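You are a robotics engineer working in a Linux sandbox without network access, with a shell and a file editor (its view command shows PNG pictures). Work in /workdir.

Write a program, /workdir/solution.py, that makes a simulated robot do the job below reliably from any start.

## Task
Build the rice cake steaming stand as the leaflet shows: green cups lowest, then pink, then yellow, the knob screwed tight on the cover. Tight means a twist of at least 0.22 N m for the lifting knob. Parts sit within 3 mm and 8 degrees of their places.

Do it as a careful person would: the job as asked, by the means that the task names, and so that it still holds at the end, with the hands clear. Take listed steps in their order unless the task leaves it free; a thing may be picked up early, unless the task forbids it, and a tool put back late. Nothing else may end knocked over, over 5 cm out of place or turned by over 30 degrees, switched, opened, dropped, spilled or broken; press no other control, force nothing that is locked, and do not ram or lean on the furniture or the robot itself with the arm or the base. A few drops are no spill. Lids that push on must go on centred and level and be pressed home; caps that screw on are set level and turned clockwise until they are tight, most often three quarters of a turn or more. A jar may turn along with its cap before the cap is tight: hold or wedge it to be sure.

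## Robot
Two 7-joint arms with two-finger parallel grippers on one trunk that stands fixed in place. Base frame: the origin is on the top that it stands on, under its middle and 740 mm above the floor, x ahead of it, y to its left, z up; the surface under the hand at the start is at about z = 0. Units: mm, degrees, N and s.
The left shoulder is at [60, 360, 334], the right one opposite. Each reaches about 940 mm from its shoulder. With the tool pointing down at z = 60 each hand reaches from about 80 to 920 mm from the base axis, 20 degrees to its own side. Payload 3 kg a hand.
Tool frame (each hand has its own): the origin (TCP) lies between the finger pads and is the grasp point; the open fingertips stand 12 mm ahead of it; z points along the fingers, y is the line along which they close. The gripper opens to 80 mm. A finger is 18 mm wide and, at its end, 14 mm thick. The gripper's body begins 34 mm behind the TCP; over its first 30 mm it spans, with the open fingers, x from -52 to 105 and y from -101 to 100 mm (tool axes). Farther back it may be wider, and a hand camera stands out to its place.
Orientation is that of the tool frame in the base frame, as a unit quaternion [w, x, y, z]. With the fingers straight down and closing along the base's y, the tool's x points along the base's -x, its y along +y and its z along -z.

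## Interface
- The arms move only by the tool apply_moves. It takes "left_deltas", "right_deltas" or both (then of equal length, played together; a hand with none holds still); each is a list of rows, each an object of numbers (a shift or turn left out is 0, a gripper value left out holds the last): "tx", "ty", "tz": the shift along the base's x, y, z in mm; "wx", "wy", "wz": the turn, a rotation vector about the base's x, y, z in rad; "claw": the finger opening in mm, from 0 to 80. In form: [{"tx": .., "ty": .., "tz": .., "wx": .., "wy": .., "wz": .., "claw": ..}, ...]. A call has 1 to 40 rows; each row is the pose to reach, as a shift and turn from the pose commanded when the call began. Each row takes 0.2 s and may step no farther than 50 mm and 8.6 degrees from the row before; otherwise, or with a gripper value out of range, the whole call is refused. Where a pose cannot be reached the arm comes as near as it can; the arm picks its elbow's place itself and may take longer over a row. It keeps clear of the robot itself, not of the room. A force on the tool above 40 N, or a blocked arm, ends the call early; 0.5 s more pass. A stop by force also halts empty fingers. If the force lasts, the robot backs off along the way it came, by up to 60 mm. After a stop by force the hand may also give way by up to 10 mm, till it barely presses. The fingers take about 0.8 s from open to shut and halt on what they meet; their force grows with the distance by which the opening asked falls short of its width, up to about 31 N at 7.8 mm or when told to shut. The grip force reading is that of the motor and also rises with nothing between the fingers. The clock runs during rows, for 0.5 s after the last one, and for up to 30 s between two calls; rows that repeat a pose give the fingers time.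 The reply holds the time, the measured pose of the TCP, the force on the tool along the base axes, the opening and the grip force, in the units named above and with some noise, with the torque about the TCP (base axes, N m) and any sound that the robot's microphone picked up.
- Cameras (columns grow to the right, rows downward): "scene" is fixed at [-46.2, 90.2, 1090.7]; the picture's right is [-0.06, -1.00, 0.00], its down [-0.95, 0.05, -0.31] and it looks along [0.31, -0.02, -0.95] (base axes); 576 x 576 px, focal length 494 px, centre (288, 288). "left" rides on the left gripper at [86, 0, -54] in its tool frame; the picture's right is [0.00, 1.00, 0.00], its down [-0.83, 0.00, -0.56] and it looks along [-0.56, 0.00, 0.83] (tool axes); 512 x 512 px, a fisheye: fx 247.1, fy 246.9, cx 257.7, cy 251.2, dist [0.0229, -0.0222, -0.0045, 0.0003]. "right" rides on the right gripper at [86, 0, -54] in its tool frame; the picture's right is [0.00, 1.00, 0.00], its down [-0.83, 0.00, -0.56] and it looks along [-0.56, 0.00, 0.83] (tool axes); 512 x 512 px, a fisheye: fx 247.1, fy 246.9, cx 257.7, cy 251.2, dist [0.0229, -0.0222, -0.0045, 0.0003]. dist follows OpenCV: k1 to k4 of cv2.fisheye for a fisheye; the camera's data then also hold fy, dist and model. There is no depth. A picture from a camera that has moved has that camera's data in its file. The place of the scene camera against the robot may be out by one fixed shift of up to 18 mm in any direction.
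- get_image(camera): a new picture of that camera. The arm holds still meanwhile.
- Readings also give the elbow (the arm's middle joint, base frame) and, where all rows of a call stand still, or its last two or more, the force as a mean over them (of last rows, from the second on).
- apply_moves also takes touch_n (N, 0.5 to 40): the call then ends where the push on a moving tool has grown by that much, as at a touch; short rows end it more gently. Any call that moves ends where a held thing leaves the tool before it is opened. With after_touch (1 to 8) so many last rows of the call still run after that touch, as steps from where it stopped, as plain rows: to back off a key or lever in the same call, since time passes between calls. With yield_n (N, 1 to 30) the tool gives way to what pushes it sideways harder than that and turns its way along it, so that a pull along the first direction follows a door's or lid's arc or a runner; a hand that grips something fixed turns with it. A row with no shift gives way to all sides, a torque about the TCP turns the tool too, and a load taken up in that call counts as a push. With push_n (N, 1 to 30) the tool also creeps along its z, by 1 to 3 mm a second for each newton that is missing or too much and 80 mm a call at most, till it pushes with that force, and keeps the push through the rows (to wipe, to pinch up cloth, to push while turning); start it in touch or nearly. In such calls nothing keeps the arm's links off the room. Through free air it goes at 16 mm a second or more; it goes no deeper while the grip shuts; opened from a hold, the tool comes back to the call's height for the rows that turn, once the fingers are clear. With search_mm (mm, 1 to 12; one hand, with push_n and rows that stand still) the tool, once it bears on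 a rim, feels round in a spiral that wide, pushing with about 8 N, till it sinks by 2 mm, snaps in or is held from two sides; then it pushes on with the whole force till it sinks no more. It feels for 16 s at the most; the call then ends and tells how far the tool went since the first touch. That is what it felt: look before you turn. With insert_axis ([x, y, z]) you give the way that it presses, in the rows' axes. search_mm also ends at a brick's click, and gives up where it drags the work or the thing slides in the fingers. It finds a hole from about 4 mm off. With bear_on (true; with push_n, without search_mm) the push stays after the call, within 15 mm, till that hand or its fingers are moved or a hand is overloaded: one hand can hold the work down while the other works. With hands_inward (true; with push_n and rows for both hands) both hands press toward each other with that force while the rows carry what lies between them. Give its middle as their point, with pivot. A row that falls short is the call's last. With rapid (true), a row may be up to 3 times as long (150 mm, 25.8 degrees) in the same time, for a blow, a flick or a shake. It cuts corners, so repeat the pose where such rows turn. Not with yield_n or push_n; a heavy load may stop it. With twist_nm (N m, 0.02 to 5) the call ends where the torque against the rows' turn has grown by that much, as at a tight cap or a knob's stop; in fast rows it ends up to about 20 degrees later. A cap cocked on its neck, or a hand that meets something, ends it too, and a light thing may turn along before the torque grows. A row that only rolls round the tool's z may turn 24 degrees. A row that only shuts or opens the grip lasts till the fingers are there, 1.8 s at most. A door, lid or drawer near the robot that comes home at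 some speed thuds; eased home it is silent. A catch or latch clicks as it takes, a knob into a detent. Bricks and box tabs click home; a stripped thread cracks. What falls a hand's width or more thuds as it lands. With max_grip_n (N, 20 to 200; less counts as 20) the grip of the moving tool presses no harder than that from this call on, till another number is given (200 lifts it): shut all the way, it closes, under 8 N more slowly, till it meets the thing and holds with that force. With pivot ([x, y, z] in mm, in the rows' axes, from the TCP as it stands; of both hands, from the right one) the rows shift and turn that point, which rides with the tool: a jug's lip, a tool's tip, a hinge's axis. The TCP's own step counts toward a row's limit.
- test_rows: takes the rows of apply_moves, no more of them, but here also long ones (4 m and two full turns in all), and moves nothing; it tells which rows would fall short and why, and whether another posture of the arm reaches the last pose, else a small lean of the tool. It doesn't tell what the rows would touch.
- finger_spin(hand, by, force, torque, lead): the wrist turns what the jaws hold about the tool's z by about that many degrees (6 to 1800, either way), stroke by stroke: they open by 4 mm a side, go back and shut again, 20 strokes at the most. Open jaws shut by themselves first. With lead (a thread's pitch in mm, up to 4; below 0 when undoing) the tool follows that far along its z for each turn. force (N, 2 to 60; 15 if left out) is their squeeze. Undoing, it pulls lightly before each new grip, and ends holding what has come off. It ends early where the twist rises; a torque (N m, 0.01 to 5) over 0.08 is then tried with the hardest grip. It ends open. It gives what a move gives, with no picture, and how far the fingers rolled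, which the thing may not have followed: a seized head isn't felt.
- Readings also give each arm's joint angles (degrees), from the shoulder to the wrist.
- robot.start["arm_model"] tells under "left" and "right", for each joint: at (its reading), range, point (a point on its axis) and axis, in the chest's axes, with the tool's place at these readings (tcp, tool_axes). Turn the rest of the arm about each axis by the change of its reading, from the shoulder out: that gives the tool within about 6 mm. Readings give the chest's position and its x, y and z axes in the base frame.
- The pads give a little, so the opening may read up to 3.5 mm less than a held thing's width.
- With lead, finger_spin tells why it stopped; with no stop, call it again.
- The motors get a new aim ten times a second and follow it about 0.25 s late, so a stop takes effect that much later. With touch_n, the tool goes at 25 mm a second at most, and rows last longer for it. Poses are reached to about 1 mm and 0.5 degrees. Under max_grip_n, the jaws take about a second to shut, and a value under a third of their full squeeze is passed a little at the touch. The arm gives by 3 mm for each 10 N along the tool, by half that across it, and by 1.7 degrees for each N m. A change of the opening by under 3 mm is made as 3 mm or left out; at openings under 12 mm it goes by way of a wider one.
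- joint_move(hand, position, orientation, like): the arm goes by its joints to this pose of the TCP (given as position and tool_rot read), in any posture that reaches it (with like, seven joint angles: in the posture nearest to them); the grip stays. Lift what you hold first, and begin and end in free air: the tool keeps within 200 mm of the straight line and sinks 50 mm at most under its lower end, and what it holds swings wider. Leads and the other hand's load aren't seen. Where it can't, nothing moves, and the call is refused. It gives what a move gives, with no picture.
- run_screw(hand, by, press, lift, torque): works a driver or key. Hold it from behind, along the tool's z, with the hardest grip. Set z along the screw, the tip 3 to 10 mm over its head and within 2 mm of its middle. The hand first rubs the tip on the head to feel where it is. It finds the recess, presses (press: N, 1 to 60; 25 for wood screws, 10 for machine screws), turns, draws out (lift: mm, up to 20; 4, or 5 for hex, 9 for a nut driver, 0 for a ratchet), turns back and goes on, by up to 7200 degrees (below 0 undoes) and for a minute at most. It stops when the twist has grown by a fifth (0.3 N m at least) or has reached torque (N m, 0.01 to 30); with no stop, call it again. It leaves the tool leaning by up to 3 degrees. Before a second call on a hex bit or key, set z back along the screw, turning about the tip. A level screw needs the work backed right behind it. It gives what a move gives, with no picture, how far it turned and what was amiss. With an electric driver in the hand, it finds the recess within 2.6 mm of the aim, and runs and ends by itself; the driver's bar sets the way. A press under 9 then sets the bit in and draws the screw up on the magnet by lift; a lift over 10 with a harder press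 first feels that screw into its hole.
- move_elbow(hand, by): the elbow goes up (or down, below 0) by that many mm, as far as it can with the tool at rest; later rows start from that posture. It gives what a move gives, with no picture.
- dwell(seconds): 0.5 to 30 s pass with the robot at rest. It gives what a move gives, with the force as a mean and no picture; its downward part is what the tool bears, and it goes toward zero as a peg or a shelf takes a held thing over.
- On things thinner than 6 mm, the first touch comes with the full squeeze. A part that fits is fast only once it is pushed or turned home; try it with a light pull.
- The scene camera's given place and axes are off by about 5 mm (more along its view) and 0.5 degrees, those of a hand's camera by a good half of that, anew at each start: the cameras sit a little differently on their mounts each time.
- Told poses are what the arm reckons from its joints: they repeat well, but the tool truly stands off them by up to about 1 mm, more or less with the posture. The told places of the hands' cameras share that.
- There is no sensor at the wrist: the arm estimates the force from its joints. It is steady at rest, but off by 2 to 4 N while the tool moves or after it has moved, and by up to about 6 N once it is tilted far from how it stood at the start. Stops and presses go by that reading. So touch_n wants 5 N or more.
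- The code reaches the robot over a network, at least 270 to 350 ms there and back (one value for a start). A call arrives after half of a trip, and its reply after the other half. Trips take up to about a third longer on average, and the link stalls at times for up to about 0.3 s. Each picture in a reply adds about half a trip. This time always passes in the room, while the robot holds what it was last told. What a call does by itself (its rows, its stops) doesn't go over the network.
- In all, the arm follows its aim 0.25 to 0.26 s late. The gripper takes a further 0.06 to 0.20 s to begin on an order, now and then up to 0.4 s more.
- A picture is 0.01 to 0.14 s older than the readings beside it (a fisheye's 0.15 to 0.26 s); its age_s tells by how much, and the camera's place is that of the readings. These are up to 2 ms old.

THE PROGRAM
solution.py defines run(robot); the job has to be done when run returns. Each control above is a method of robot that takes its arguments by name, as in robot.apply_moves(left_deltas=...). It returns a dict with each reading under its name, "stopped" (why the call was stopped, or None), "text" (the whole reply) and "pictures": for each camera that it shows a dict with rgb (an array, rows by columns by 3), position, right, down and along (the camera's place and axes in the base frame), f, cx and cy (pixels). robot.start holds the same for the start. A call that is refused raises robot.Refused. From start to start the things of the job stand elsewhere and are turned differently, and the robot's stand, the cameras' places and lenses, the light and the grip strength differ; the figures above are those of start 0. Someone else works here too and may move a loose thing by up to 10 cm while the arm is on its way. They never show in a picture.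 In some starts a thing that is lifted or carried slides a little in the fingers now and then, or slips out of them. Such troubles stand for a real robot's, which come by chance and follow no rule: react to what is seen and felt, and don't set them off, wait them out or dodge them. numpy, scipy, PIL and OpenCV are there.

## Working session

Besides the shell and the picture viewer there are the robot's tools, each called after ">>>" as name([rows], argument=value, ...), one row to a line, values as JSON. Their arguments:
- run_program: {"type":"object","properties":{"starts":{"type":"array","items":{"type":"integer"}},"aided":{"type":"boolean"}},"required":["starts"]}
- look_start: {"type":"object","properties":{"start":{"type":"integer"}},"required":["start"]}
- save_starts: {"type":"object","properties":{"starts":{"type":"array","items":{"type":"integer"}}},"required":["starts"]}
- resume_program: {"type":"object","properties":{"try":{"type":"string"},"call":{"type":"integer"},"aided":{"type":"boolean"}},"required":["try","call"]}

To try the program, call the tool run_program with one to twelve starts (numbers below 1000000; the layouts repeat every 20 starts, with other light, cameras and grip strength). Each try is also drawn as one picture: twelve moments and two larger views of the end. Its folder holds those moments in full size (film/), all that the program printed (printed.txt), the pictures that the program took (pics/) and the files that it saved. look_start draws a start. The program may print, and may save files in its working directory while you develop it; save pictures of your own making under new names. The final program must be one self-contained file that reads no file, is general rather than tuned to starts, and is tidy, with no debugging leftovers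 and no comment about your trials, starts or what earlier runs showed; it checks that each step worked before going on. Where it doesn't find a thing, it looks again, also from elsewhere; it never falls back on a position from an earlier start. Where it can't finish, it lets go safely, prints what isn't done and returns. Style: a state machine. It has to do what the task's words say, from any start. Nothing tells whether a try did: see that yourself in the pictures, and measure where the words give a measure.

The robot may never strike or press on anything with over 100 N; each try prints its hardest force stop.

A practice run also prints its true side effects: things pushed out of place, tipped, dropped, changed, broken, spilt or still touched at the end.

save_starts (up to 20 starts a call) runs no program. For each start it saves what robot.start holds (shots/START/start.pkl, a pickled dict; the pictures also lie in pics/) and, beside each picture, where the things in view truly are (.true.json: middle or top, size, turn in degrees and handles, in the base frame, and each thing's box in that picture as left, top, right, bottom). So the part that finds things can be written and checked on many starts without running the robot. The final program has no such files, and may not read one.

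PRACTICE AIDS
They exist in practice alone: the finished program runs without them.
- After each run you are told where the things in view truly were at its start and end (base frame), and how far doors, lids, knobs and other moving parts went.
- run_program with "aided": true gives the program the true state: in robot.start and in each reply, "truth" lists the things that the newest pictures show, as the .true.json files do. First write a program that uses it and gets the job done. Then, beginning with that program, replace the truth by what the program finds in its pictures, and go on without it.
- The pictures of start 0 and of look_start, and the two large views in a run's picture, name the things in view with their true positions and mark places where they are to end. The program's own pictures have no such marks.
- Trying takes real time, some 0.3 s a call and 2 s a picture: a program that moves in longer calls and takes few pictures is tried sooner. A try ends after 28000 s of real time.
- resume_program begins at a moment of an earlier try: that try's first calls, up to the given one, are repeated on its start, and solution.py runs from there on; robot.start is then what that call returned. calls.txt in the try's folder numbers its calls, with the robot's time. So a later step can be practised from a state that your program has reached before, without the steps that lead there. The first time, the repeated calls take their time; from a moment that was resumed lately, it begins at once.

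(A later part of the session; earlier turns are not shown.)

```bash
cd /workdir/dev; cat src/40_vision.py src/45_find.py
```

```text
# ---------------------------------------------------------------- pictures

WOOD = np.array([0.32, -0.34])                  # the board's log red/green and blue/green
CUP_HEM, CUP_TOE, KNOB_ROUND = 2.5, 5.0, 2.5    # radii of rounded edges
CUP_MOUTH, CUP_LINING = 19.6, 16.5              # inner radius, and the top of the steel inside


class Camera:
    """What has been learnt about a hand's camera: its seat on the mount and its colour cast."""

    def __init__(self):
        self.mount = Pose(np.zeros(3), np.eye(3))
        self.wood = WOOD
        self.brightness = 100.0

    def balance(self, view):
        """Takes the board's wood as the colour reference."""
        sample = view.smooth[60:260, 100:410].reshape(-1, 3)
        chroma = np.log(sample[:, [0, 2]] / sample[:, [1]])
        for radius in (0.13, 0.11, 0.09, 0.08, 0.08):
            near = norm(chroma - self.wood) < radius
            if near.any():
                self.wood = np.median(chroma[near], axis=0)
                self.brightness = np.median(sample[near, 1])


class View:
    """A fisheye picture from a hand, with the tool's pose and opening at the time."""

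    def __init__(self, picture, camera, tool, gap):
        u, _, v = np.linalg.svd(np.array([picture[k] for k in ('right', 'down', 'along')]).T)
        self.told = Pose(np.array(picture['position'], float), u @ v)
        self.focal = np.array([picture['f'], picture['fy']])
        self.centre = np.array([picture['cx'], picture['cy']]) - 0.5
        self.warp = np.r_[picture['dist'][::-1], 1]
        self.rgb = picture['rgb'].astype(np.float32)
        self.camera, self.tool, self.gap = camera, tool, gap
        self.tints = {}

    @property
    def pose(self):
        return self.told @ self.camera.mount

    def project(self, points):
        v = self.pose.local(points)
        off = norm(v[..., :2]) + 1e-9
        angle = np.arctan2(off, v[..., 2])
        scale = angle * np.polyval(self.warp, np.minimum(angle, 1.3) ** 2) / off
        return v[..., :2] * scale[..., None] * self.focal + self.centre

    def rays(self, pixels):
        v = (pixels - self.centre) / self.focal
        angle = off = norm(v) + 1e-9
        for _ in range(4):
            angle = off / np.polyval(self.warp, np.minimum(angle, 1.3) ** 2)
        local = np.concatenate([v * (np.sin(angle) / off)[..., None], np.cos(angle)[..., None]], -1)
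        return local @ self.pose.R.T

    @cached_property
    def smooth(self):
        return cv2.GaussianBlur(self.rgb, (0, 0), 0.7) + 4

    @cached_property
    def contrast(self):
        """Brightness and two colour differences, in which edges are looked for."""
        mix = np.array([[0.58, 0.58, 0.58], [1.8, -1.8, 0], [0.7, 0.7, -1.4]], np.float32)
        return cv2.transform(np.sqrt(self.rgb * self.camera.brightness / 100 + 8), mix) * 20

    @cached_property
    def frame(self):
        """Where the picture shows neither the lens's rim nor the gripper's body."""
        rows, columns = np.indices(self.rgb.shape[:2])
        mask = (np.hypot(columns - self.centre[0], rows - self.centre[1]) < 258).astype(np.uint8)
        mask[:2] = mask[-2:] = mask[:, :2] = mask[:, -2:] = 0
        edge = np.linspace([19, -103, -33], [19, 103, -33], 15)
        body = np.r_[self.project(self.tool.place(edge)), [[512, 512], [0, 512]]]
        cv2.fillPoly(mask, [body.round().astype(np.int32)], 0)
        return mask

    @cached_property
    def open(self):
        """Where it doesn't show the fingers either."""
        mask = self.frame.copy()
        for box in corners(finger_boxes(self.gap)):
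            self.paint(mask, self.tool.place(box), 0, 2)
        return mask

    def shows(self, points):
        pixels = self.project(points)
        between = np.abs(self.tool.local(points)[:, 1]) < self.gap / 2 - 1
        return np.where(between, read(self.frame, pixels), read(self.open, pixels)) > 0

    def paint(self, mask, points, value, grow=0):
        hull = cv2.convexHull(self.project(points).round().astype(np.int32))
        cv2.fillConvexPoly(mask, hull, value)
        if grow:
            cv2.polylines(mask, [hull], True, value, 2 * grow)

    def cover(self, mask, part, value, grow=0):
        """Paints the part's silhouette into a mask."""
        for radius, low, high in SOLIDS[part.kind]:
            ring = radius * spokes(32)
            points = part.pose.place(np.r_[ring + low * UP, ring + high * UP])
            ahead = unit(self.pose.local(points))[:, 2] > 0.2
            if ahead.sum() > 2:
                self.paint(mask, points[ahead], value, grow)

    def tint(self, name):
        """How much each pixel looks like a material, from 0 to 1."""
        if not self.tints:
            red, green, blue = np.moveaxis(np.log(self.smooth), -1, 0)
            red, blue = red - green - self.camera.wood[0], blue - green - self.camera.wood[1]
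            rosy, pale = (red + blue) * 0.707, (blue - red) * 0.707

            def ramp(value, low, high):
                return np.clip((value - low) / (high - low), 0, 1).astype(np.float32)

            leafy = ramp(-rosy, 0.1, 0.28)
            steel = ramp(pale, 0.24, 0.36) * ramp(np.abs(rosy), 0.2, 0.12)
            shade = self.smooth[..., 1] / self.camera.brightness
            self.tints = {
                'pink': ramp(rosy, 0.03, 0.15), 'green': leafy * ramp(pale, 0.03, 0.12),
                'yellow': leafy * ramp(pale, 0.12, 0.03), 'steel': steel,
                'black': np.maximum(steel, ramp(shade, 0.5, 0.3) * ramp(np.abs(rosy), 0.35, 0.25)),
                'wood': ramp(pale, 0.15, 0.07) * ramp(np.abs(rosy + 0.01), 0.15, 0.09)}
        return self.tints[name]


def read(image, pixels):
    """Samples an image at an array of pixel positions."""
    grid = pixels.astype(np.float32).reshape(len(pixels), -1, 2)
    values = cv2.remap(image, grid, None, cv2.INTER_LINEAR)
    return values.reshape(pixels.shape[:-1] + image.shape[2:])


def material(part):
    return part.colour or ('black' if part.kind == 'knob' else 'steel')


# ---------------------------------------------------------------- fitting parts to pictures

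def outline(part, eye):
    """The edges of a part that an eye could see: points, tangents, outward directions, and
    whether the part's material ends there."""
    eye = part.pose.local(eye)
    found = []

    def add(points, along, outward, ends):
        found.append(np.c_[points, np.broadcast_to(along, points.shape),
                           np.broadcast_to(outward, points.shape), np.full(len(points), ends)])

    def crease(radius, z, facing, count, ends=True, sign=1, centre=0):
        if facing * (eye[2] - z) > 0:
            out = spokes(count)
            add(centre + radius * out + z * UP, np.cross(UP, out), sign * out, ends)

    def rounded(radius, z, facing, fillet, count):
        out = spokes(count)
        core = (radius - fillet) * out + (z - facing * fillet) * UP
        normal = unit(np.cross(np.cross(UP, out), eye - core))
        normal *= np.sign(((out + facing * UP) * normal).sum(1))[:, None]
        on = ((normal * out).sum(1) > 0) & (normal[:, 2] * facing > 0)
        add((core + fillet * normal)[on], np.cross(UP, out)[on], normal[on], True)

    def flanks(radius, low, high, count, ends=True):
        if norm(eye[:2]) > 1.2 * radius:
            for side in (1, -1):
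                out = about_z(bearing(eye) + side * np.degrees(np.arccos(radius / norm(eye[:2]))))[:, 0]
                add(np.linspace(radius * out + low * UP, radius * out + high * UP, count), UP, out, ends)

    def square(half, z, facing):
        if facing * (eye[2] - z) > 0:
            for out in spokes(4) @ about_z(45):
                along = np.cross(UP, out)
                add(half * (out + np.linspace(-0.6, 0.6, 5)[:, None] * along) + z * UP, along, out, False)

    (inner, _, step), (outer, _, top) = SOLIDS[part.kind][:2]
    if part.kind == 'cup':
        rounded(outer, top, 1, 0.5, 48)
        rounded(outer, step, -1, CUP_HEM, 48)
        rounded(inner, 0, -1, CUP_TOE, 36)
        flanks(outer, step + 2, top - 1, 6)
        flanks(inner, CUP_TOE + 1, step - 1, 3)
        if eye[2] - top > 0.25 * norm(eye[:2]):
            crease(CUP_MOUTH, top, 1, 36, False, -1)
    elif part.kind == 'knob':
        rounded(outer, top, 1, KNOB_ROUND, 40)
        rounded(outer, step, -1, KNOB_ROUND, 40)
        rounded(inner, 0, -1, 0.5, 24)
        flanks(outer, step + 3, top - 3, 4)
        flanks(inner, 1, step - 1, 4)
    elif part.kind == 'base':
        crease(inner, step, 1, 72)
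        crease(outer, top, 1, 24, False)
        shoulder = SOLIDS['base'][2][2]
        posts = ROD_HALF * np.sqrt(2) * spokes(4)
        aside = wrap(bearing((posts - eye).T) - bearing(-eye))
        for post in posts[[aside.argmin(), aside.argmax()]]:
            add(np.linspace(post + (top + 6) * UP, post + (shoulder - 6) * UP, 28), UP, unit(post), False)
        if eye[2] - shoulder > 2 * norm(eye[:2]):
            square(ROD_HALF, shoulder - ROD_CHAMFER, 1)
        flanks(3, shoulder + 1, HEIGHT['base'] - 1, 4, False)
        crease(3, HEIGHT['base'], 1, 12, False)
    else:
        for z, facing in ((PLATE, 1), (0, -1)):
            crease(inner, z, facing, 72)
            for seat in SEATS if part.kind == 'tier' else ():
                crease(SEAT_RADIUS, z, facing, 20, sign=-1, centre=seat)
        crease(outer, top, 1, 20, False)
        square(BORE_HALF, top, 1)
        square(BORE_HALF, 0, -1)
    rows = np.concatenate(found)
    R = part.pose.R.T
    return part.pose.place(rows[:, :3]), rows[:, 3:6] @ R, rows[:, 6:9] @ R, rows[:, 9] > 0


def trace(view, part, others=()):
    """The part's outline as far as the view shows it: points, tangents, pixels, outward
    normals in the picture and whether the material ends there."""
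    eye = view.pose.p
    points, along, outward, ends = outline(part, eye)
    pixels, ahead, outside = view.project(np.stack([points, points + along / 4, points + outward / 4]))
    normals = unit((ahead - pixels)[:, ::-1] * [1, -1])
    normals *= np.sign(((outside - pixels) * normals).sum(1))[:, None]
    seen = view.shows(points) & ~part.hides(points, eye, -1.2, True)
    ends = ends & ~part.hides(points, 2 * points - eye, -1.2, True)
    for other in others:
        if other is not part and in_line(eye, other, part):
            seen &= ~other.hides(points + 4 * unit(eye - points), eye, 1.0)
    return points[seen], along[seen], pixels[seen], normals[seen], ends[seen]


def in_line(eye, a, b):
    """Whether two parts may overlap as the eye sees them."""
    ways = np.array([a.middle, b.middle]) - eye
    sizes = np.array([np.hypot(WIDTH[x.kind], HEIGHT[x.kind] / 2) for x in (a, b)])
    apart = np.arccos(np.clip(unit(ways).prod(0).sum(), -1, 1))
    return apart < np.arcsin(np.minimum(sizes / norm(ways), 1)).sum()


def find_edges(view, part, others, reach):
    """Looks for the picture's edge across each outline point: by the material where the
    reach is long, else by contrast. Gives the points and the planes of sight through the edges."""
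    points, along, pixels, normals, ends = trace(view, part, others)
    if len(points) == 0:
        return points, points
    step = 0.5 if reach > 3 else 0.25
    offsets = np.arange(-reach - 2, reach + 2.01, step)
    lines = pixels[:, None] + offsets[:, None] * normals[:, None]
    sideways = (normals[:, ::-1] * [1, -1])[:, None]
    image = view.tint(material(part)) if reach > 3 else view.contrast
    profile = sum(read(image, lines + k * sideways) for k in (-1, 0, 1)) / 3
    taps = np.arange(-2, 2.01, step)
    kernel = taps * np.exp(-0.5 * (taps / 0.7) ** 2)
    slope = cv2.filter2D(profile, -1, (kernel / (kernel @ taps))[None], borderType=cv2.BORDER_REPLICATE)
    strength, least = (-slope * ends[:, None], 0.08) if reach > 3 else (norm(slope), 4.0)
    before, here, after = strength[:, :-2], strength[:, 1:-1], strength[:, 2:]
    peaks = np.where((here >= before) & (here > after) & (here > least), here, 0)
    peaks = peaks * np.exp(-0.5 * (offsets[1:-1] / reach) ** 2) * (np.abs(offsets[1:-1]) <= reach)
    best = np.arange(len(points)), peaks.argmax(1)
    bend = np.minimum(before[best] - 2 * here[best] + after[best], -1e-6)
    shift = offsets[1:-1][best[1]] + step * (before[best] - after[best]) / (2 * bend)
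    good = peaks[best] > 0
    sight = view.rays((pixels + shift[:, None] * normals)[good])
    return points[good], unit(np.cross(sight, along[good]))


def fit(parts, views, others=(), spread=(10, 10, 10, 10, 10, 10), reaches=(8, 5, 2.5, 1.5, 1.5),
        held=False, camera=None):
    """Moves the parts, as one body, till their outlines lie on the pictures' edges. Spread is how
    far they may be from where they were thought to be, in shift and turn, along the tool's axes
    for a held part. With a camera, its seat on the mount is found as well."""
    axes = views[0].tool.R if held else np.eye(3)
    stiffness = 1 / np.r_[spread, 10, 10, 10, 1, 1, 1] ** 2
    moved = np.zeros(12)
    for reach in reaches:
        rows, errors, pivot = [np.zeros((0, 12))], [np.zeros(0)], parts[0].middle
        for view, part in itertools.product(views, parts):
            points, planes = find_edges(view, part, others, reach)
            sight = points - view.pose.p
            planes = planes * (view.focal[0] / norm(sight))[:, None]
            row = np.zeros((len(points), 12))
            row[:, :6] = np.c_[planes @ axes, np.radians(np.cross(points - pivot, planes)) @ axes]
            if camera:
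                row[:, 6:] = -np.c_[planes @ view.pose.R, np.radians(np.cross(sight, planes)) @ view.pose.R]
            rows.append(row)
            errors.append((planes * sight).sum(1))
        rows, errors = np.concatenate(rows), np.concatenate(errors)
        change, tolerance = np.zeros(12), max(0.35, reach / 5)
        for scale in (3, 2, 1, 1, 1):
            weight = 1 / (1 + ((errors + rows @ change) / (scale * tolerance)) ** 2) / (4 * tolerance) ** 2
            change = -np.linalg.solve((rows.T * weight) @ rows + np.diag(stiffness),
                                      (rows.T * weight) @ errors + stiffness * moved)
        moved += change
        for part in parts:
            part.pose = Pose(pivot + axes @ change[:3], turn(axes @ change[3:6])) @ (part.pose + -pivot)
        if camera:
            camera.mount = camera.mount @ Pose(change[6:9], turn(change[9:]))


def support(part, views, others=()):
    """The share of the part's visible outline at which its material does end, and the number
    of outline points that this rests on."""
    marks = []
    for view in views:
        points, _, pixels, normals, ends = trace(view, part, others)
        if ends.any():
            across = np.array([-2.2, -1.2, -0.6, 0.6, 1.4, 2.4])[:, None] * normals[ends, None]
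            values = read(view.tint(material(part)), pixels[ends, None] + across)
            marks.append(np.clip(1.8 * (values[:, :3].max(1) - values[:, 3:].min(1)), 0, 1))
    marks = np.concatenate(marks) if marks else np.zeros(0)
    return marks.sum() / max(len(marks), 1), len(marks)


def resemblance(part, views, others=()):
    """How well the part's material fills its silhouette and no more, from 0 to 1."""
    grid = np.mgrid[-1:1:31j, -1:1:31j, 0:1].reshape(3, -1).T
    disc = grid[norm(grid) <= 1] * 1.15 * np.hypot(WIDTH[part.kind], HEIGHT[part.kind] / 2)
    wrong = area = 1.0
    for view in views:
        eye = view.pose.p
        ways = part.middle + disc @ swing(UP, unit(part.middle - eye)).T - eye
        pixels = view.project(eye + ways)
        expected = silhouette = part.hides(eye + 3 * ways, eye)
        counts = view.shows(eye + ways)
        start, rays = part.pose.local(eye), ways @ part.pose.R
        if part.kind == 'cup' and start[2] > HEIGHT['cup']:
            mouth, lining = (norm((start + rays * (z - start[2]) / (rays[:, 2:] + 1e-9))[:, :2]) < CUP_MOUTH
                             for z in (HEIGHT['cup'], CUP_LINING))
            counts &= ~mouth | lining
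            expected = silhouette & ~mouth
        for other in others:
            if other is not part and in_line(eye, other, part):
                counts &= ~other.hides(eye + np.where(silhouette, 1, 3)[:, None] * ways, eye, 1.0)
        wrong += np.abs(read(view.tint(material(part)), pixels) - expected)[counts].sum()
        area += (silhouette & counts).sum()
    return max(0.0, 1 - wrong / area)


# ---------------------------------------------------------------- finding things

CELL = 3.0


def bench_grid(y, half_length):
    xs, ys = np.meshgrid(np.arange(110, 725, CELL), np.arange(y - half_length, y + half_length, CELL))
    return np.stack([xs, ys, 0 * xs], -1)


def from_above(views, grid, images, masks):
    """Lays one image for each view on a level grid; the nearest view counts most. Gives values
    from -1 to 1, and 0 where nothing is seen."""
    total, weights = 0.0, 1e-9
    for view, image, mask in zip(views, images, masks):
        pixels = view.project(grid)
        sight = grid - view.pose.p
        weight = read(mask, pixels) * (sight[..., 2] < -0.3 * norm(sight)) * (400 / norm(sight)) ** 6
        total, weights = total + weight * (2 * read(image, pixels) - 1), weights + weight
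    return (total / weights).astype(np.float32)


def find_board(views):
    grid = bench_grid(0, 900) + BOARD_TOP * UP
    bare = [v.open * (sum(v.tint(name) for name in ('black', *COLOURS)) < 0.3) for v in views]
    wood = from_above(views, grid, [v.tint('wood') for v in views], [m.astype(np.uint8) for m in bare])
    size = tuple(int(n) for n in 2 * (BOARD_HALF // CELL) + 1)
    match = cv2.boxFilter(wood, -1, size, borderType=cv2.BORDER_CONSTANT)
    return grid.reshape(-1, 3)[match.argmax(), :2] if match.max() > 0.3 else None


def best_views(views, point, count):
    """The views that show a point best."""
    def remoteness(view):
        off_centre = norm(view.project(point) - view.centre) / 258
        return norm(point - view.pose.p) * (1 + off_centre ** 4)

    showing = [view for view in views if view.shows(point[None])[0]]
    return sorted(showing, key=remoteness)[:count]


def bore_yaw(part, views, others):
    """Turns a plate or the base about its axis till its square stands on the pictures' edges."""
    start, scores = part.pose, []
    angles = np.arange(-45, 45, 3.0)
    for angle in angles:
        part.pose, score = start @ level(0, 0, 0, angle), 0
        for view in views:
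            _, _, pixels, normals, ends = trace(view, part, others)
            if not ends.all():
                across = pixels[~ends, None] + np.array([[-0.8], [0.8]]) * normals[~ends, None]
                score += np.sqrt(norm(np.diff(read(view.contrast, across), axis=1))).sum()
        scores.append(score)
    part.pose = start @ level(0, 0, 0, angles[np.argmax(scores)])


def resting(kind, colour, R, view, point, floor):
    """A part that rests on the floor, with the given axes, where the view sees the point."""
    part = Part(kind, Pose(np.zeros(3), R), colour)
    rise = floor - part.underside()
    eye = view.pose.p
    spot = part.pose.p if kind in FLAT else part.middle
    seen_at = eye + (point - eye) * (spot[2] + rise + 3 - eye[2]) / (point[2] - eye[2])
    part.pose += np.r_[seen_at[:2] - spot[:2], rise]
    return part


def mark(part, views, others):
    """How surely the views show the part just as it is thought to lie, from 0 to 1."""
    share, count = support(part, views, others)
    if part.kind in FLAT:
        return share * min(1, count / 50)
    return np.sqrt(share * min(1, count / 25)) * resemblance(part, views, others)


def missing(part, view, others):
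    """Whether the view shows plainly that the part is not there."""
    return support(part, [view], others)[1] > 50 and resemblance(part, [view], others) < 0.25


def identify(kind, colour, point, views, others, floors, sure=0.75):
    """Tries a kind of part in the ways that it can lie at a point; gives the best one and its mark."""
    views = best_views(views, point, 3)
    if not views:
        return None, 0

    def rated(part):
        astray = min(abs(part.underside() - floor) for floor in floors)
        return part, mark(part, views, others) * np.clip(1.15 - astray / 30, 0.5, 1)

    def tried(axes, tipping, reaches):
        parts = [resting(kind, colour, R, views[0], point, floor) for R in axes for floor in floors]
        for part in parts:
            fit([part], views, others, (12, 12, 3, tipping, tipping, 20), reaches)
        return sorted(map(rated, parts), key=lambda result: -result[1])

    yaws = (0, 22, 45, 67) if kind == 'tier' else (0,)
    results = tried(about_z(np.array(yaws)), 10 if kind in PLATES else 1, (12, 8, 5, 3.5, 2.5, 1.5))
    if kind not in FLAT and results[0][1] < sure:
        axes = [about_z(way) @ about_y(tilt) for tilt in (50, 90) for way in range(0, 360, 45)]
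        for part, _ in tried(axes + [about_y(180)], 10, (8, 5, 3.5))[:3]:
            fit([part], views, others, (5, 5, 3, 8, 8, 8), (3.5, 2.5, 1.5))
            results.append((part, rated(part)[1] - 0.03))
    return max(results, key=lambda result: result[1])


def levelled(part, floors):
    """Sets a part that stands nearly upright flat on the floor that is nearest to its foot."""
    floor = min(floors, key=lambda floor: abs(part.pose.p[2] - floor))
    if part.pose.tilt < 4 and abs(part.pose.p[2] - floor) < 5:
        part.pose = level(*part.middle[:2], floor, part.pose.yaw)
    return part


def floors_at(point, room, parts, margin):
    """The heights of what a thing near a point may lie on."""
    plates = [part for part in parts if part.kind in FLAT and part.pose.tilt < 4
              and norm(part.pose.p[:2] - point[:2]) < WIDTH[part.kind] + margin + part.pose.p[2] - BOARD_TOP]
    tops = sorted(part.pose.p[2] + SOLIDS[part.kind][0][2] for part in plates)
    return {*(float(room.floor(point, side * margin)) for side in (-1, 1)), *(top for top in tops[-1:] if top > 20)}


def discover(views, room, known, wanted):
    """Finds parts that the known ones do not account for. Wanted is a list of (kind, colour)."""
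    found, wanted = [], list(wanted)
    grid = bench_grid(room.board[1], 660)
    offsets = CELL * np.hypot(*np.mgrid[-32:33, -32:33])
    searches = [('steel', 18, 72, 0.45, [('tier', ''), ('cover', ''), ('base', '')])]
    searches += [(colour, 32, 24, 0.1, [('cup', colour)]) for colour in COLOURS]
    searches += [('black', 24, 15, 0.45, [('knob', '')])]
    for tint, height, radius, least, sorts in searches:
        core, halo = offsets < radius, (offsets > radius + 5) & (offsets < radius + 14)
        kernel = (core / core.sum() - (tint not in COLOURS) * 0.7 * halo / halo.sum()).astype(np.float32)
        masks, tried = [view.open.copy() for view in views], np.zeros(grid.shape[:2], bool)
        for view, mask in zip(views, masks):
            for strip in np.array_split(room.leaflet.reshape(22, 30, 3), 6, axis=1):
                view.paint(mask, strip.reshape(-1, 3), 0, 8)
        explained = [part for part in known + found if tint not in COLOURS or part.colour == tint]
        for _ in range(12):
            if not any(sort in wanted for sort in sorts):
                break
            for (view, mask), part in itertools.product(zip(views, masks), explained):
                view.cover(mask, part, 0, 3)
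            amount = from_above(views, grid + height * UP, [view.tint(tint) for view in views], masks)
            match = np.where(tried, 0, cv2.filter2D(np.where(amount == 0, 0, (amount + 1) / 2), -1, kernel))
            if match.max() < least:
                break
            point = grid.reshape(-1, 3)[match.argmax()] + height * UP
            tried |= norm(grid[..., :2] - point[:2]) < 1.2 * radius
            floors, explained = floors_at(point, room, known, 15), []
            for sort in sorts:
                part, sureness = identify(*sort, point, views, known + found, floors)
                if sureness > (0.7 if tint == 'steel' else 0.4):
                    explained = [part]
                    if sort in wanted:
                        wanted.remove(sort)
                        found.append(levelled(part, floors))
                        part.checked = tint == 'steel' or (tint != 'black' and sureness > 0.55 and part.pose.tilt < 5)
                    break
    return found
```

```bash
cd /workdir/dev; cat src/50_hand.py src/55_grasps.py
```

```text
# ---------------------------------------------------------------- driving a hand

class Setback(Exception):
    """A step did not go as planned."""


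class Hand:
    """One arm with its gripper and camera."""

    def __init__(self, robot, name, readings):
        self.robot, self.name, self.readings = robot, name, readings
        self.camera = Camera()
        self.load = None        # the part that it holds, with its pose in the tool's axes
        self.home = None        # the posture in which it waits
        self.posture = self.joints      # the one that it was last sent to
        self.shunned = []       # postures that the arm would not work in

    def reading(self, name):
        return np.array(self.readings[f'{self.name}_{name}'], float)

    @property
    def tool(self):
        return Pose(self.reading('position'), Rotation.from_quat(np.roll(self.reading('tool_rot'), -1)).as_matrix())

    @property
    def joints(self):
        return self.reading('joint angles')

    @property
    def gap(self):
        return float(self.reading('finger_gap'))

    @property
    def carried(self):
        """What it holds, as it is in the room."""
        return replace(self.load, pose=self.tool @ self.load.pose)

    def call(self, control, **arguments):
        try:
            reply = getattr(self.robot, control)(**arguments)
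        except self.robot.Refused as refusal:
            raise Setback(f'{control} was refused: {refusal}') from refusal
        self.readings.update(reply)
        if 'left the tool' in (reply['stopped'] or ''):
            raise Setback(f'something slipped out of the {self.name} hand')
        return reply

    def play(self, rows, **options):
        return self.call('apply_moves', **{f'{self.name}_deltas': rows}, **options)['stopped']

    def grip(self, opening, **options):
        self.play([{'claw': float(opening)}], **options)

    def slide(self, target, step=35.0, **options):
        """Moves the tool along a straight line; tells whether a touch stopped it."""
        tool = self.tool
        shift, spin = target.p - tool.p, turn_of(target.R @ tool.R.T)
        count = int(np.clip(np.ceil(max(norm(shift) / step, norm(spin) / 7)), 1, 40))
        rows = np.linspace(0, np.r_[shift, np.radians(spin)], count + 1)[1:].tolist()
        return bool(self.play([dict(zip(('tx', 'ty', 'tz', 'wx', 'wy', 'wz'), row)) for row in rows], **options))

    def arrived(self, target):
        if norm(self.tool.p - target.p) > 4 or norm(turn_of(target.R @ self.tool.R.T)) > 3:
            self.shunned.append(self.posture)
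            raise Setback(f'the {self.name} hand fell short')

    def go(self, target, step=35.0):
        """A straight move that has to arrive."""
        if self.slide(target, step):
            raise Setback(f'the {self.name} hand met something on its way')
        self.arrived(target)

    def travel(self, route):
        """Goes through a row of postures, in steps that leave the arm no choice of way."""
        self.posture = route[-1]
        for start, goal in zip([self.joints, *route], route):
            count = int(np.ceil(np.abs(goal - start).max() / (45 if self.load else 70)))
            for joints in np.linspace(start, goal, count + 1)[1:]:
                p, R = forward(self.name, joints)[:2]
                try:
                    reply = self.call('joint_move', hand=self.name, position=p.tolist(), like=joints.tolist(),
                                      orientation=np.roll(Rotation.from_matrix(R).as_quat(), 1).tolist())
                except Setback as setback:
                    self.shunned += [self.posture] if setback.__cause__ else []
                    raise
                if reply['stopped']:
                    raise Setback(f'the {self.name} arm was stopped on its way')

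    def look(self):
        picture = self.robot.get_image(camera=self.name)['pictures'][self.name]
        return View(picture, self.camera, self.tool, self.gap)


# ---------------------------------------------------------------- planning

HEADROOM = 68                   # loads are carried this high, above all that lies about


@dataclass(eq=False)
class Reach:
    """A way to a piece of work: the arm goes to the first pose by its joints, and on from there
    in straight lines."""
    path: list
    cost: float = 0.0
    aim: object = None          # what it is for: a hold on a part, or a place for one
    joints: np.ndarray = None


def discomfort(hand, joints):
    elbow = forward(hand.name, joints)[2]
    cost = 3 * np.maximum(0, 22 - slack(joints)) + 0.25 * np.maximum(0, 640 - elbow[:, 2])
    cost += 0.4 * np.maximum(0, np.abs(joints[:, [2, 4]]) - 35).sum(1)
    return cost + sum(300 * (np.abs(joints - bad).max(1) < 20) for bad in hand.shunned)


def best_posture(hand, obstacles, path):
    """The posture to begin a path in, and its cost."""
    chain = [inverse(hand.name, path[0])]
    cost = 0.08 * np.abs(chain[0] - hand.joints).sum(1)
    for pose in path[1:]:
        postures = inverse(hand.name, pose)
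        if not len(postures) or not len(cost):
            return None, np.inf
        apart = (np.abs(chain[-1][:, None] - postures) * [0.4, 1, 0.4, 1, 1, 1, 1]).max(-1)
        chain.append(postures[apart.argmin(1)])
        cost = cost + np.where(apart.min(1) < 45, np.maximum(0, apart.min(1) - 20), np.inf)
    cost = cost + np.max([discomfort(hand, postures) for postures in chain], axis=0)
    few = np.argsort(cost)[:60:4]
    if not len(few):
        return None, np.inf
    gaps = obstacles.for_arm(hand.name, np.array([chain[0][few], chain[-1][few]])).min(0)
    cost = np.where(gaps > 0, cost[few] + 2 * np.maximum(0, 25 - gaps), np.inf)
    return chain[0][few[cost.argmin()]], cost.min()


def clearance(obstacles, path):
    """How near the gripper comes to things on the last leg of a path, or its load before that."""
    work, above = path[-1], path[max(len(path) - 2, 0)]
    gap = min(obstacles.for_tool(work, False), 4 * obstacles.over_bench(work))
    if gap > 0:
        gap = min(gap, obstacles.for_tool(path[0]))
    if gap > 0 and above is not work:
        gap = min(gap, *(obstacles.for_tool(work + (above.p - work.p) * share, False) for share in (0.3, 0.6)))
    return gap


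def best_reach(hand, obstacles, options, least=2.5, ample=14.0):
    """The cheapest of some reaches that is clear of things and within the arm's range."""
    def awkward(option):
        tool = option.path[-1]
        natural = bearing(tool.p - SHOULDER[hand.name])
        return 0.08 * abs(wrap(bearing(-tool.R[:, 0]) - natural))

    best, postures_tried = Reach([], np.inf), 0
    for option in sorted(options, key=lambda option: option.cost + awkward(option)):
        cost = option.cost + awkward(option)
        if cost >= best.cost or (best.path and postures_tried > 30):
            break
        gap = clearance(obstacles, option.path)
        cost += 100 * max(0, 1 - gap / ample) ** 2
        if gap >= least and cost < best.cost:
            joints, strain = best_posture(hand, obstacles, option.path)
            postures_tried += 1
            if cost + strain < best.cost:
                best = replace(option, cost=cost + strain, joints=joints)
    return best if best.path else None


def find_route(hand, obstacles, goal, dice):
    """A row of postures that leads clear of everything from where the arm is to a goal."""
    start = hand.joints
    ends = [Pose(*forward(hand.name, joints)[:2]) for joints in (start, goal)]
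    end_gaps = [(tool.p, obstacles.for_tool(tool), obstacles.for_arm(hand.name, joints), obstacles.lowest(tool))
                for tool, joints in zip(ends, (start, goal))]
    headroom = HEADROOM + obstacles.room.doubt

    def passable(a, b):
        p, R = forward(hand.name, np.linspace(a, b, 9))[:2]
        length = norm(np.diff(p, axis=0)).sum() + 100 * norm(np.diff(R, axis=0).reshape(8, 9)).sum()
        joints = np.linspace(a, b, 2 + int(length / 22))
        p, R = forward(hand.name, joints)[:2]
        wanted = np.array([22.0, 15.0, headroom])
        for at, *gaps in end_gaps:
            wanted = np.minimum(wanted, np.array(gaps) - 3 + 0.2 * norm(p - at)[:, None])
        if R[:, 2, 2].max() > -0.45 or (obstacles.for_arm(hand.name, joints) < wanted[:, 1]).any():
            return False
        return all(obstacles.lowest(tool) >= low and obstacles.for_tool(tool) >= gap
                   for tool, (gap, _, low) in zip(map(Pose, p, R), wanted))

    def detour(share, rise, scatter):
        """Postures like the one at a share of the direct way, with the tool higher and upright."""
        joints = start + share * (goal - start)
        p, R = forward(hand.name, joints)[:2]
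        p = np.r_[p[:2] + dice.normal(0, scatter, 2), min(p[2] + rise, 440)]
        postures = inverse(hand.name, Pose(p, R if dice.random() < 0.6 else swing(R[:, 2], -UP) @ R))
        nearest = postures[np.argsort(norm(postures - joints) + 0.5 * discomfort(hand, postures))[:1]]
        return [joints for joints in nearest if passable(joints, joints)]

    nodes, verdicts = [start, goal], {}
    for shares, rises, scatter in ((0, 0, 0), (3, 3, 0), (6, 4, 50), (9, 6, 120)):
        for share, rise in itertools.product(np.linspace(0, 1, shares), np.linspace(45, 220, rises)):
            nodes += detour(share, rise, scatter)
        lengths = norm(np.array(nodes)[:, None] - nodes) + 25
        for _ in range(4 * len(nodes)):
            for (a, b), verdict in verdicts.items():
                lengths[a, b] = lengths[b, a] = lengths[a, b] * verdict
            before = shortest_path(lengths, indices=0, return_predecessors=True)[1]
            if before[1] < 0:
                break
            way = [1]
            while way[0]:
                way.insert(0, before[way[0]])
            for a, b in zip(way, way[1:]):
                if (a, b) not in verdicts:
                    verdicts[a, b] = passable(nodes[a], nodes[b])
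                if not verdicts[a, b]:
                    break
            else:
                return [nodes[index] for index in way[1:]]
    hand.shunned.append(goal)
    raise Setback(f'the {hand.name} arm finds no clear way')


def viewpoints(point, distance, headings, leans, cost=lambda heading, lean: 0):
    """Reaches from which the camera has a point in the middle of its picture."""
    for heading, lean in itertools.product(headings, leans):
        R = tool_axes(heading, lean)
        yield Reach([Pose(point - R @ (CAMERA_AT + distance * CAMERA_LOOKS), R)], cost(heading, lean))


# ---------------------------------------------------------------- holds and places

HOLD_HEIGHT = {'cup': 27.5, 'tier': 36.0, 'cover': 18.0, 'knob': 21.0}     # of the TCP on a part
HOLD_WIDTH = {'cup': 43.0, 'tier': 21.6, 'cover': 21.6, 'knob': 32.2}
OPENING = {'cup': 56.0, 'tier': 44.0, 'cover': 44.0, 'knob': 48.0}
SLANT = {'tier': 14, 'cover': 14, 'knob': 6}     # how far askew in the fingers they may go on
RESTING_TILTS = (54, 90, 180)   # besides upright
PALM = 32.0                     # how far behind the TCP the rod's tip may come


def over(tool, part):
    """The pose straight above a tool's, in which the part that it holds clears the others."""
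    return tool + max(45, HEADROOM + 6 - part.underside()) * UP


def working_holds(part):
    """Holds in which a part can go onto the stand. Cups are held aslant, so that the gripper
    leans away from the rod."""
    leans = {22: 0, 26: 25, 30: 50} if part.kind == 'cup' else {0: 0}
    rises = (0, 3) if part.kind == 'cup' and part.underside() < 7 else (0,)
    for lean, rise, heading in itertools.product(leans, rises, range(0, 360, 10)):
        hold = Pose((HOLD_HEIGHT[part.kind] + rise) * UP, tool_axes(heading, lean))
        tool = part.pose @ hold
        if tool.axis[2] < -0.55 and abs(tool.R[2, 1]) < 0.25:
            yield Reach([over(tool, part), tool], leans[lean] + 10 * rise + 150 * abs(tool.R[2, 1]), hold)


def settling(load):
    """The leans of the tool at which a load can be set down, each with a cost for how far from
    upright it will lie."""
    leans = np.arange(-46, 31, 2.0)
    tilts = np.degrees(np.arccos(np.clip((tool_axes(0, leans) @ load.pose.axis)[:, 2], -1, 1)))
    for goal in (0,) if load.kind in PLATES else (0, *RESTING_TILTS):
        miss = np.abs(tilts - goal)
        if miss.min() < (10 if goal else 14):
            yield leans[miss.argmin()], 2 * goal + 4 * miss.min() + 0.5 * abs(leans[miss.argmin()])


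def shifting_holds(part):
    """Any holds with the fingers closing level, to put a part down better."""
    askew = 15 < part.pose.tilt < 165
    headings = bearing(part.pose.axis) + np.array([0, 180]) if askew else range(0, 360, 20)
    leans = range(-20, 21, 10) if part.kind in PLATES else range(-46, 31, 4 if askew else 12)
    height = HOLD_HEIGHT[part.kind] if part.kind in PLATES else np.mean(SOLIDS[part.kind][1][1:])
    for heading, lean, rise in itertools.product(headings, leans, (0,) if part.kind in PLATES else (3, 9)):
        tool = Pose(part.pose.place(height * UP) + rise * UP, tool_axes(heading, lean))
        costs = [cost for _, cost in settling(replace(part, pose=tool.inverse() @ part.pose))]
        if costs:
            yield Reach([over(tool, part), tool], min(costs) + 0.5 * abs(lean) + 6 * rise, part.pose.inverse() @ tool)


def free_places(load, room, parts):
    """Places on the board where a load can be put down and is easy to take up again."""
    spots = np.mgrid[270:490:35, -350:351:35].reshape(2, -1).T + [0, room.board[1]]
    spots = spots[(np.abs(spots - room.board) < BOARD_HALF - WIDTH[load.kind] - 25).all(1)]
    gaps = np.min([norm(spots - x.middle[:2]) - WIDTH[x.kind] for x in parts], axis=0) - WIDTH[load.kind]
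    costs = np.maximum(0, 90 - gaps) + 0.1 * np.abs(spots[:, 1] - room.board[1]) + 0.2 * np.abs(spots[:, 0] - 420)
    costs += sum(0.5 * np.maximum(0, 340 - norm(spots - shoulder[:2])) for shoulder in SHOULDER.values())
    few = [index for index in np.argsort(costs) if gaps[index] > 20][:12]
    for index, (lean, cost), heading in itertools.product(few, settling(load), range(0, 360, 30)):
        part = replace(load, pose=Pose(np.zeros(3), tool_axes(heading, lean)) @ load.pose)
        part.pose += np.r_[spots[index] - part.middle[:2], BOARD_TOP - part.underside()]
        tool = part.pose @ load.pose.inverse()
        yield Reach([over(tool, part), tool], cost + costs[index], part.pose)


def next_places(stack, kind):
    """Where the next part of a kind can go on the stand."""
    base = stack[0]
    plates = [part for part in stack if part.kind in PLATES]
    if kind == 'cup':
        seats = [level(*plates[-1].pose.place(seat + (PLATE - CUP_FOOT) * UP)) for seat in SEATS]
        return [seat for seat in seats if all(norm(part.pose.p - seat.p) > 15 for part in stack)]
    height = COLLAR + sum(HEIGHT[plate.kind] for plate in plates)
    return [level(*base.pose.place(height * UP), base.pose.yaw)]


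def placings(load, stack):
    """Reaches that take a load to its place on the stand."""
    base, back = stack[0], load.pose.inverse()
    tip = base.pose.p[2] + HEIGHT['base']
    fingers = back.place(corners(FINGER))[..., 2].min()
    if fingers < CUP_FOOT - 2 if load.kind == 'cup' else load.pose.tilt < 180 - SLANT[load.kind]:
        return
    for place in next_places(stack, load.kind):
        ahead = bearing(-(place @ back).R[:, 0])
        if load.kind == 'cup':
            inward = bearing(base.pose.p - place.p)
            turns = {inward + off - ahead: 1.5 * abs(off) for off in (0, -8, 8, -16, 16, -24, 24)}
        else:
            turns = dict.fromkeys(range(0, 360, 90 if load.kind in PLATES else 30), 0)
        for angle, cost in turns.items():
            aim = place @ level(0, 0, 0, angle)
            tool = aim @ back
            if load.kind == 'cup':
                path = [tool + 45 * UP, tool]
            else:
                above = tool + (tip + 16 - aim.p[2]) * UP
                path = [above, tool + max(0, tip - PALM - tool.p[2]) * UP]
                if load.kind in PLATES:     # first with the camera over the rod, which the plate would hide
                    path.insert(0, above + -96 * tool.R[:, 0] * [1, 1, 0])
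            yield Reach(path, cost, aim)
```

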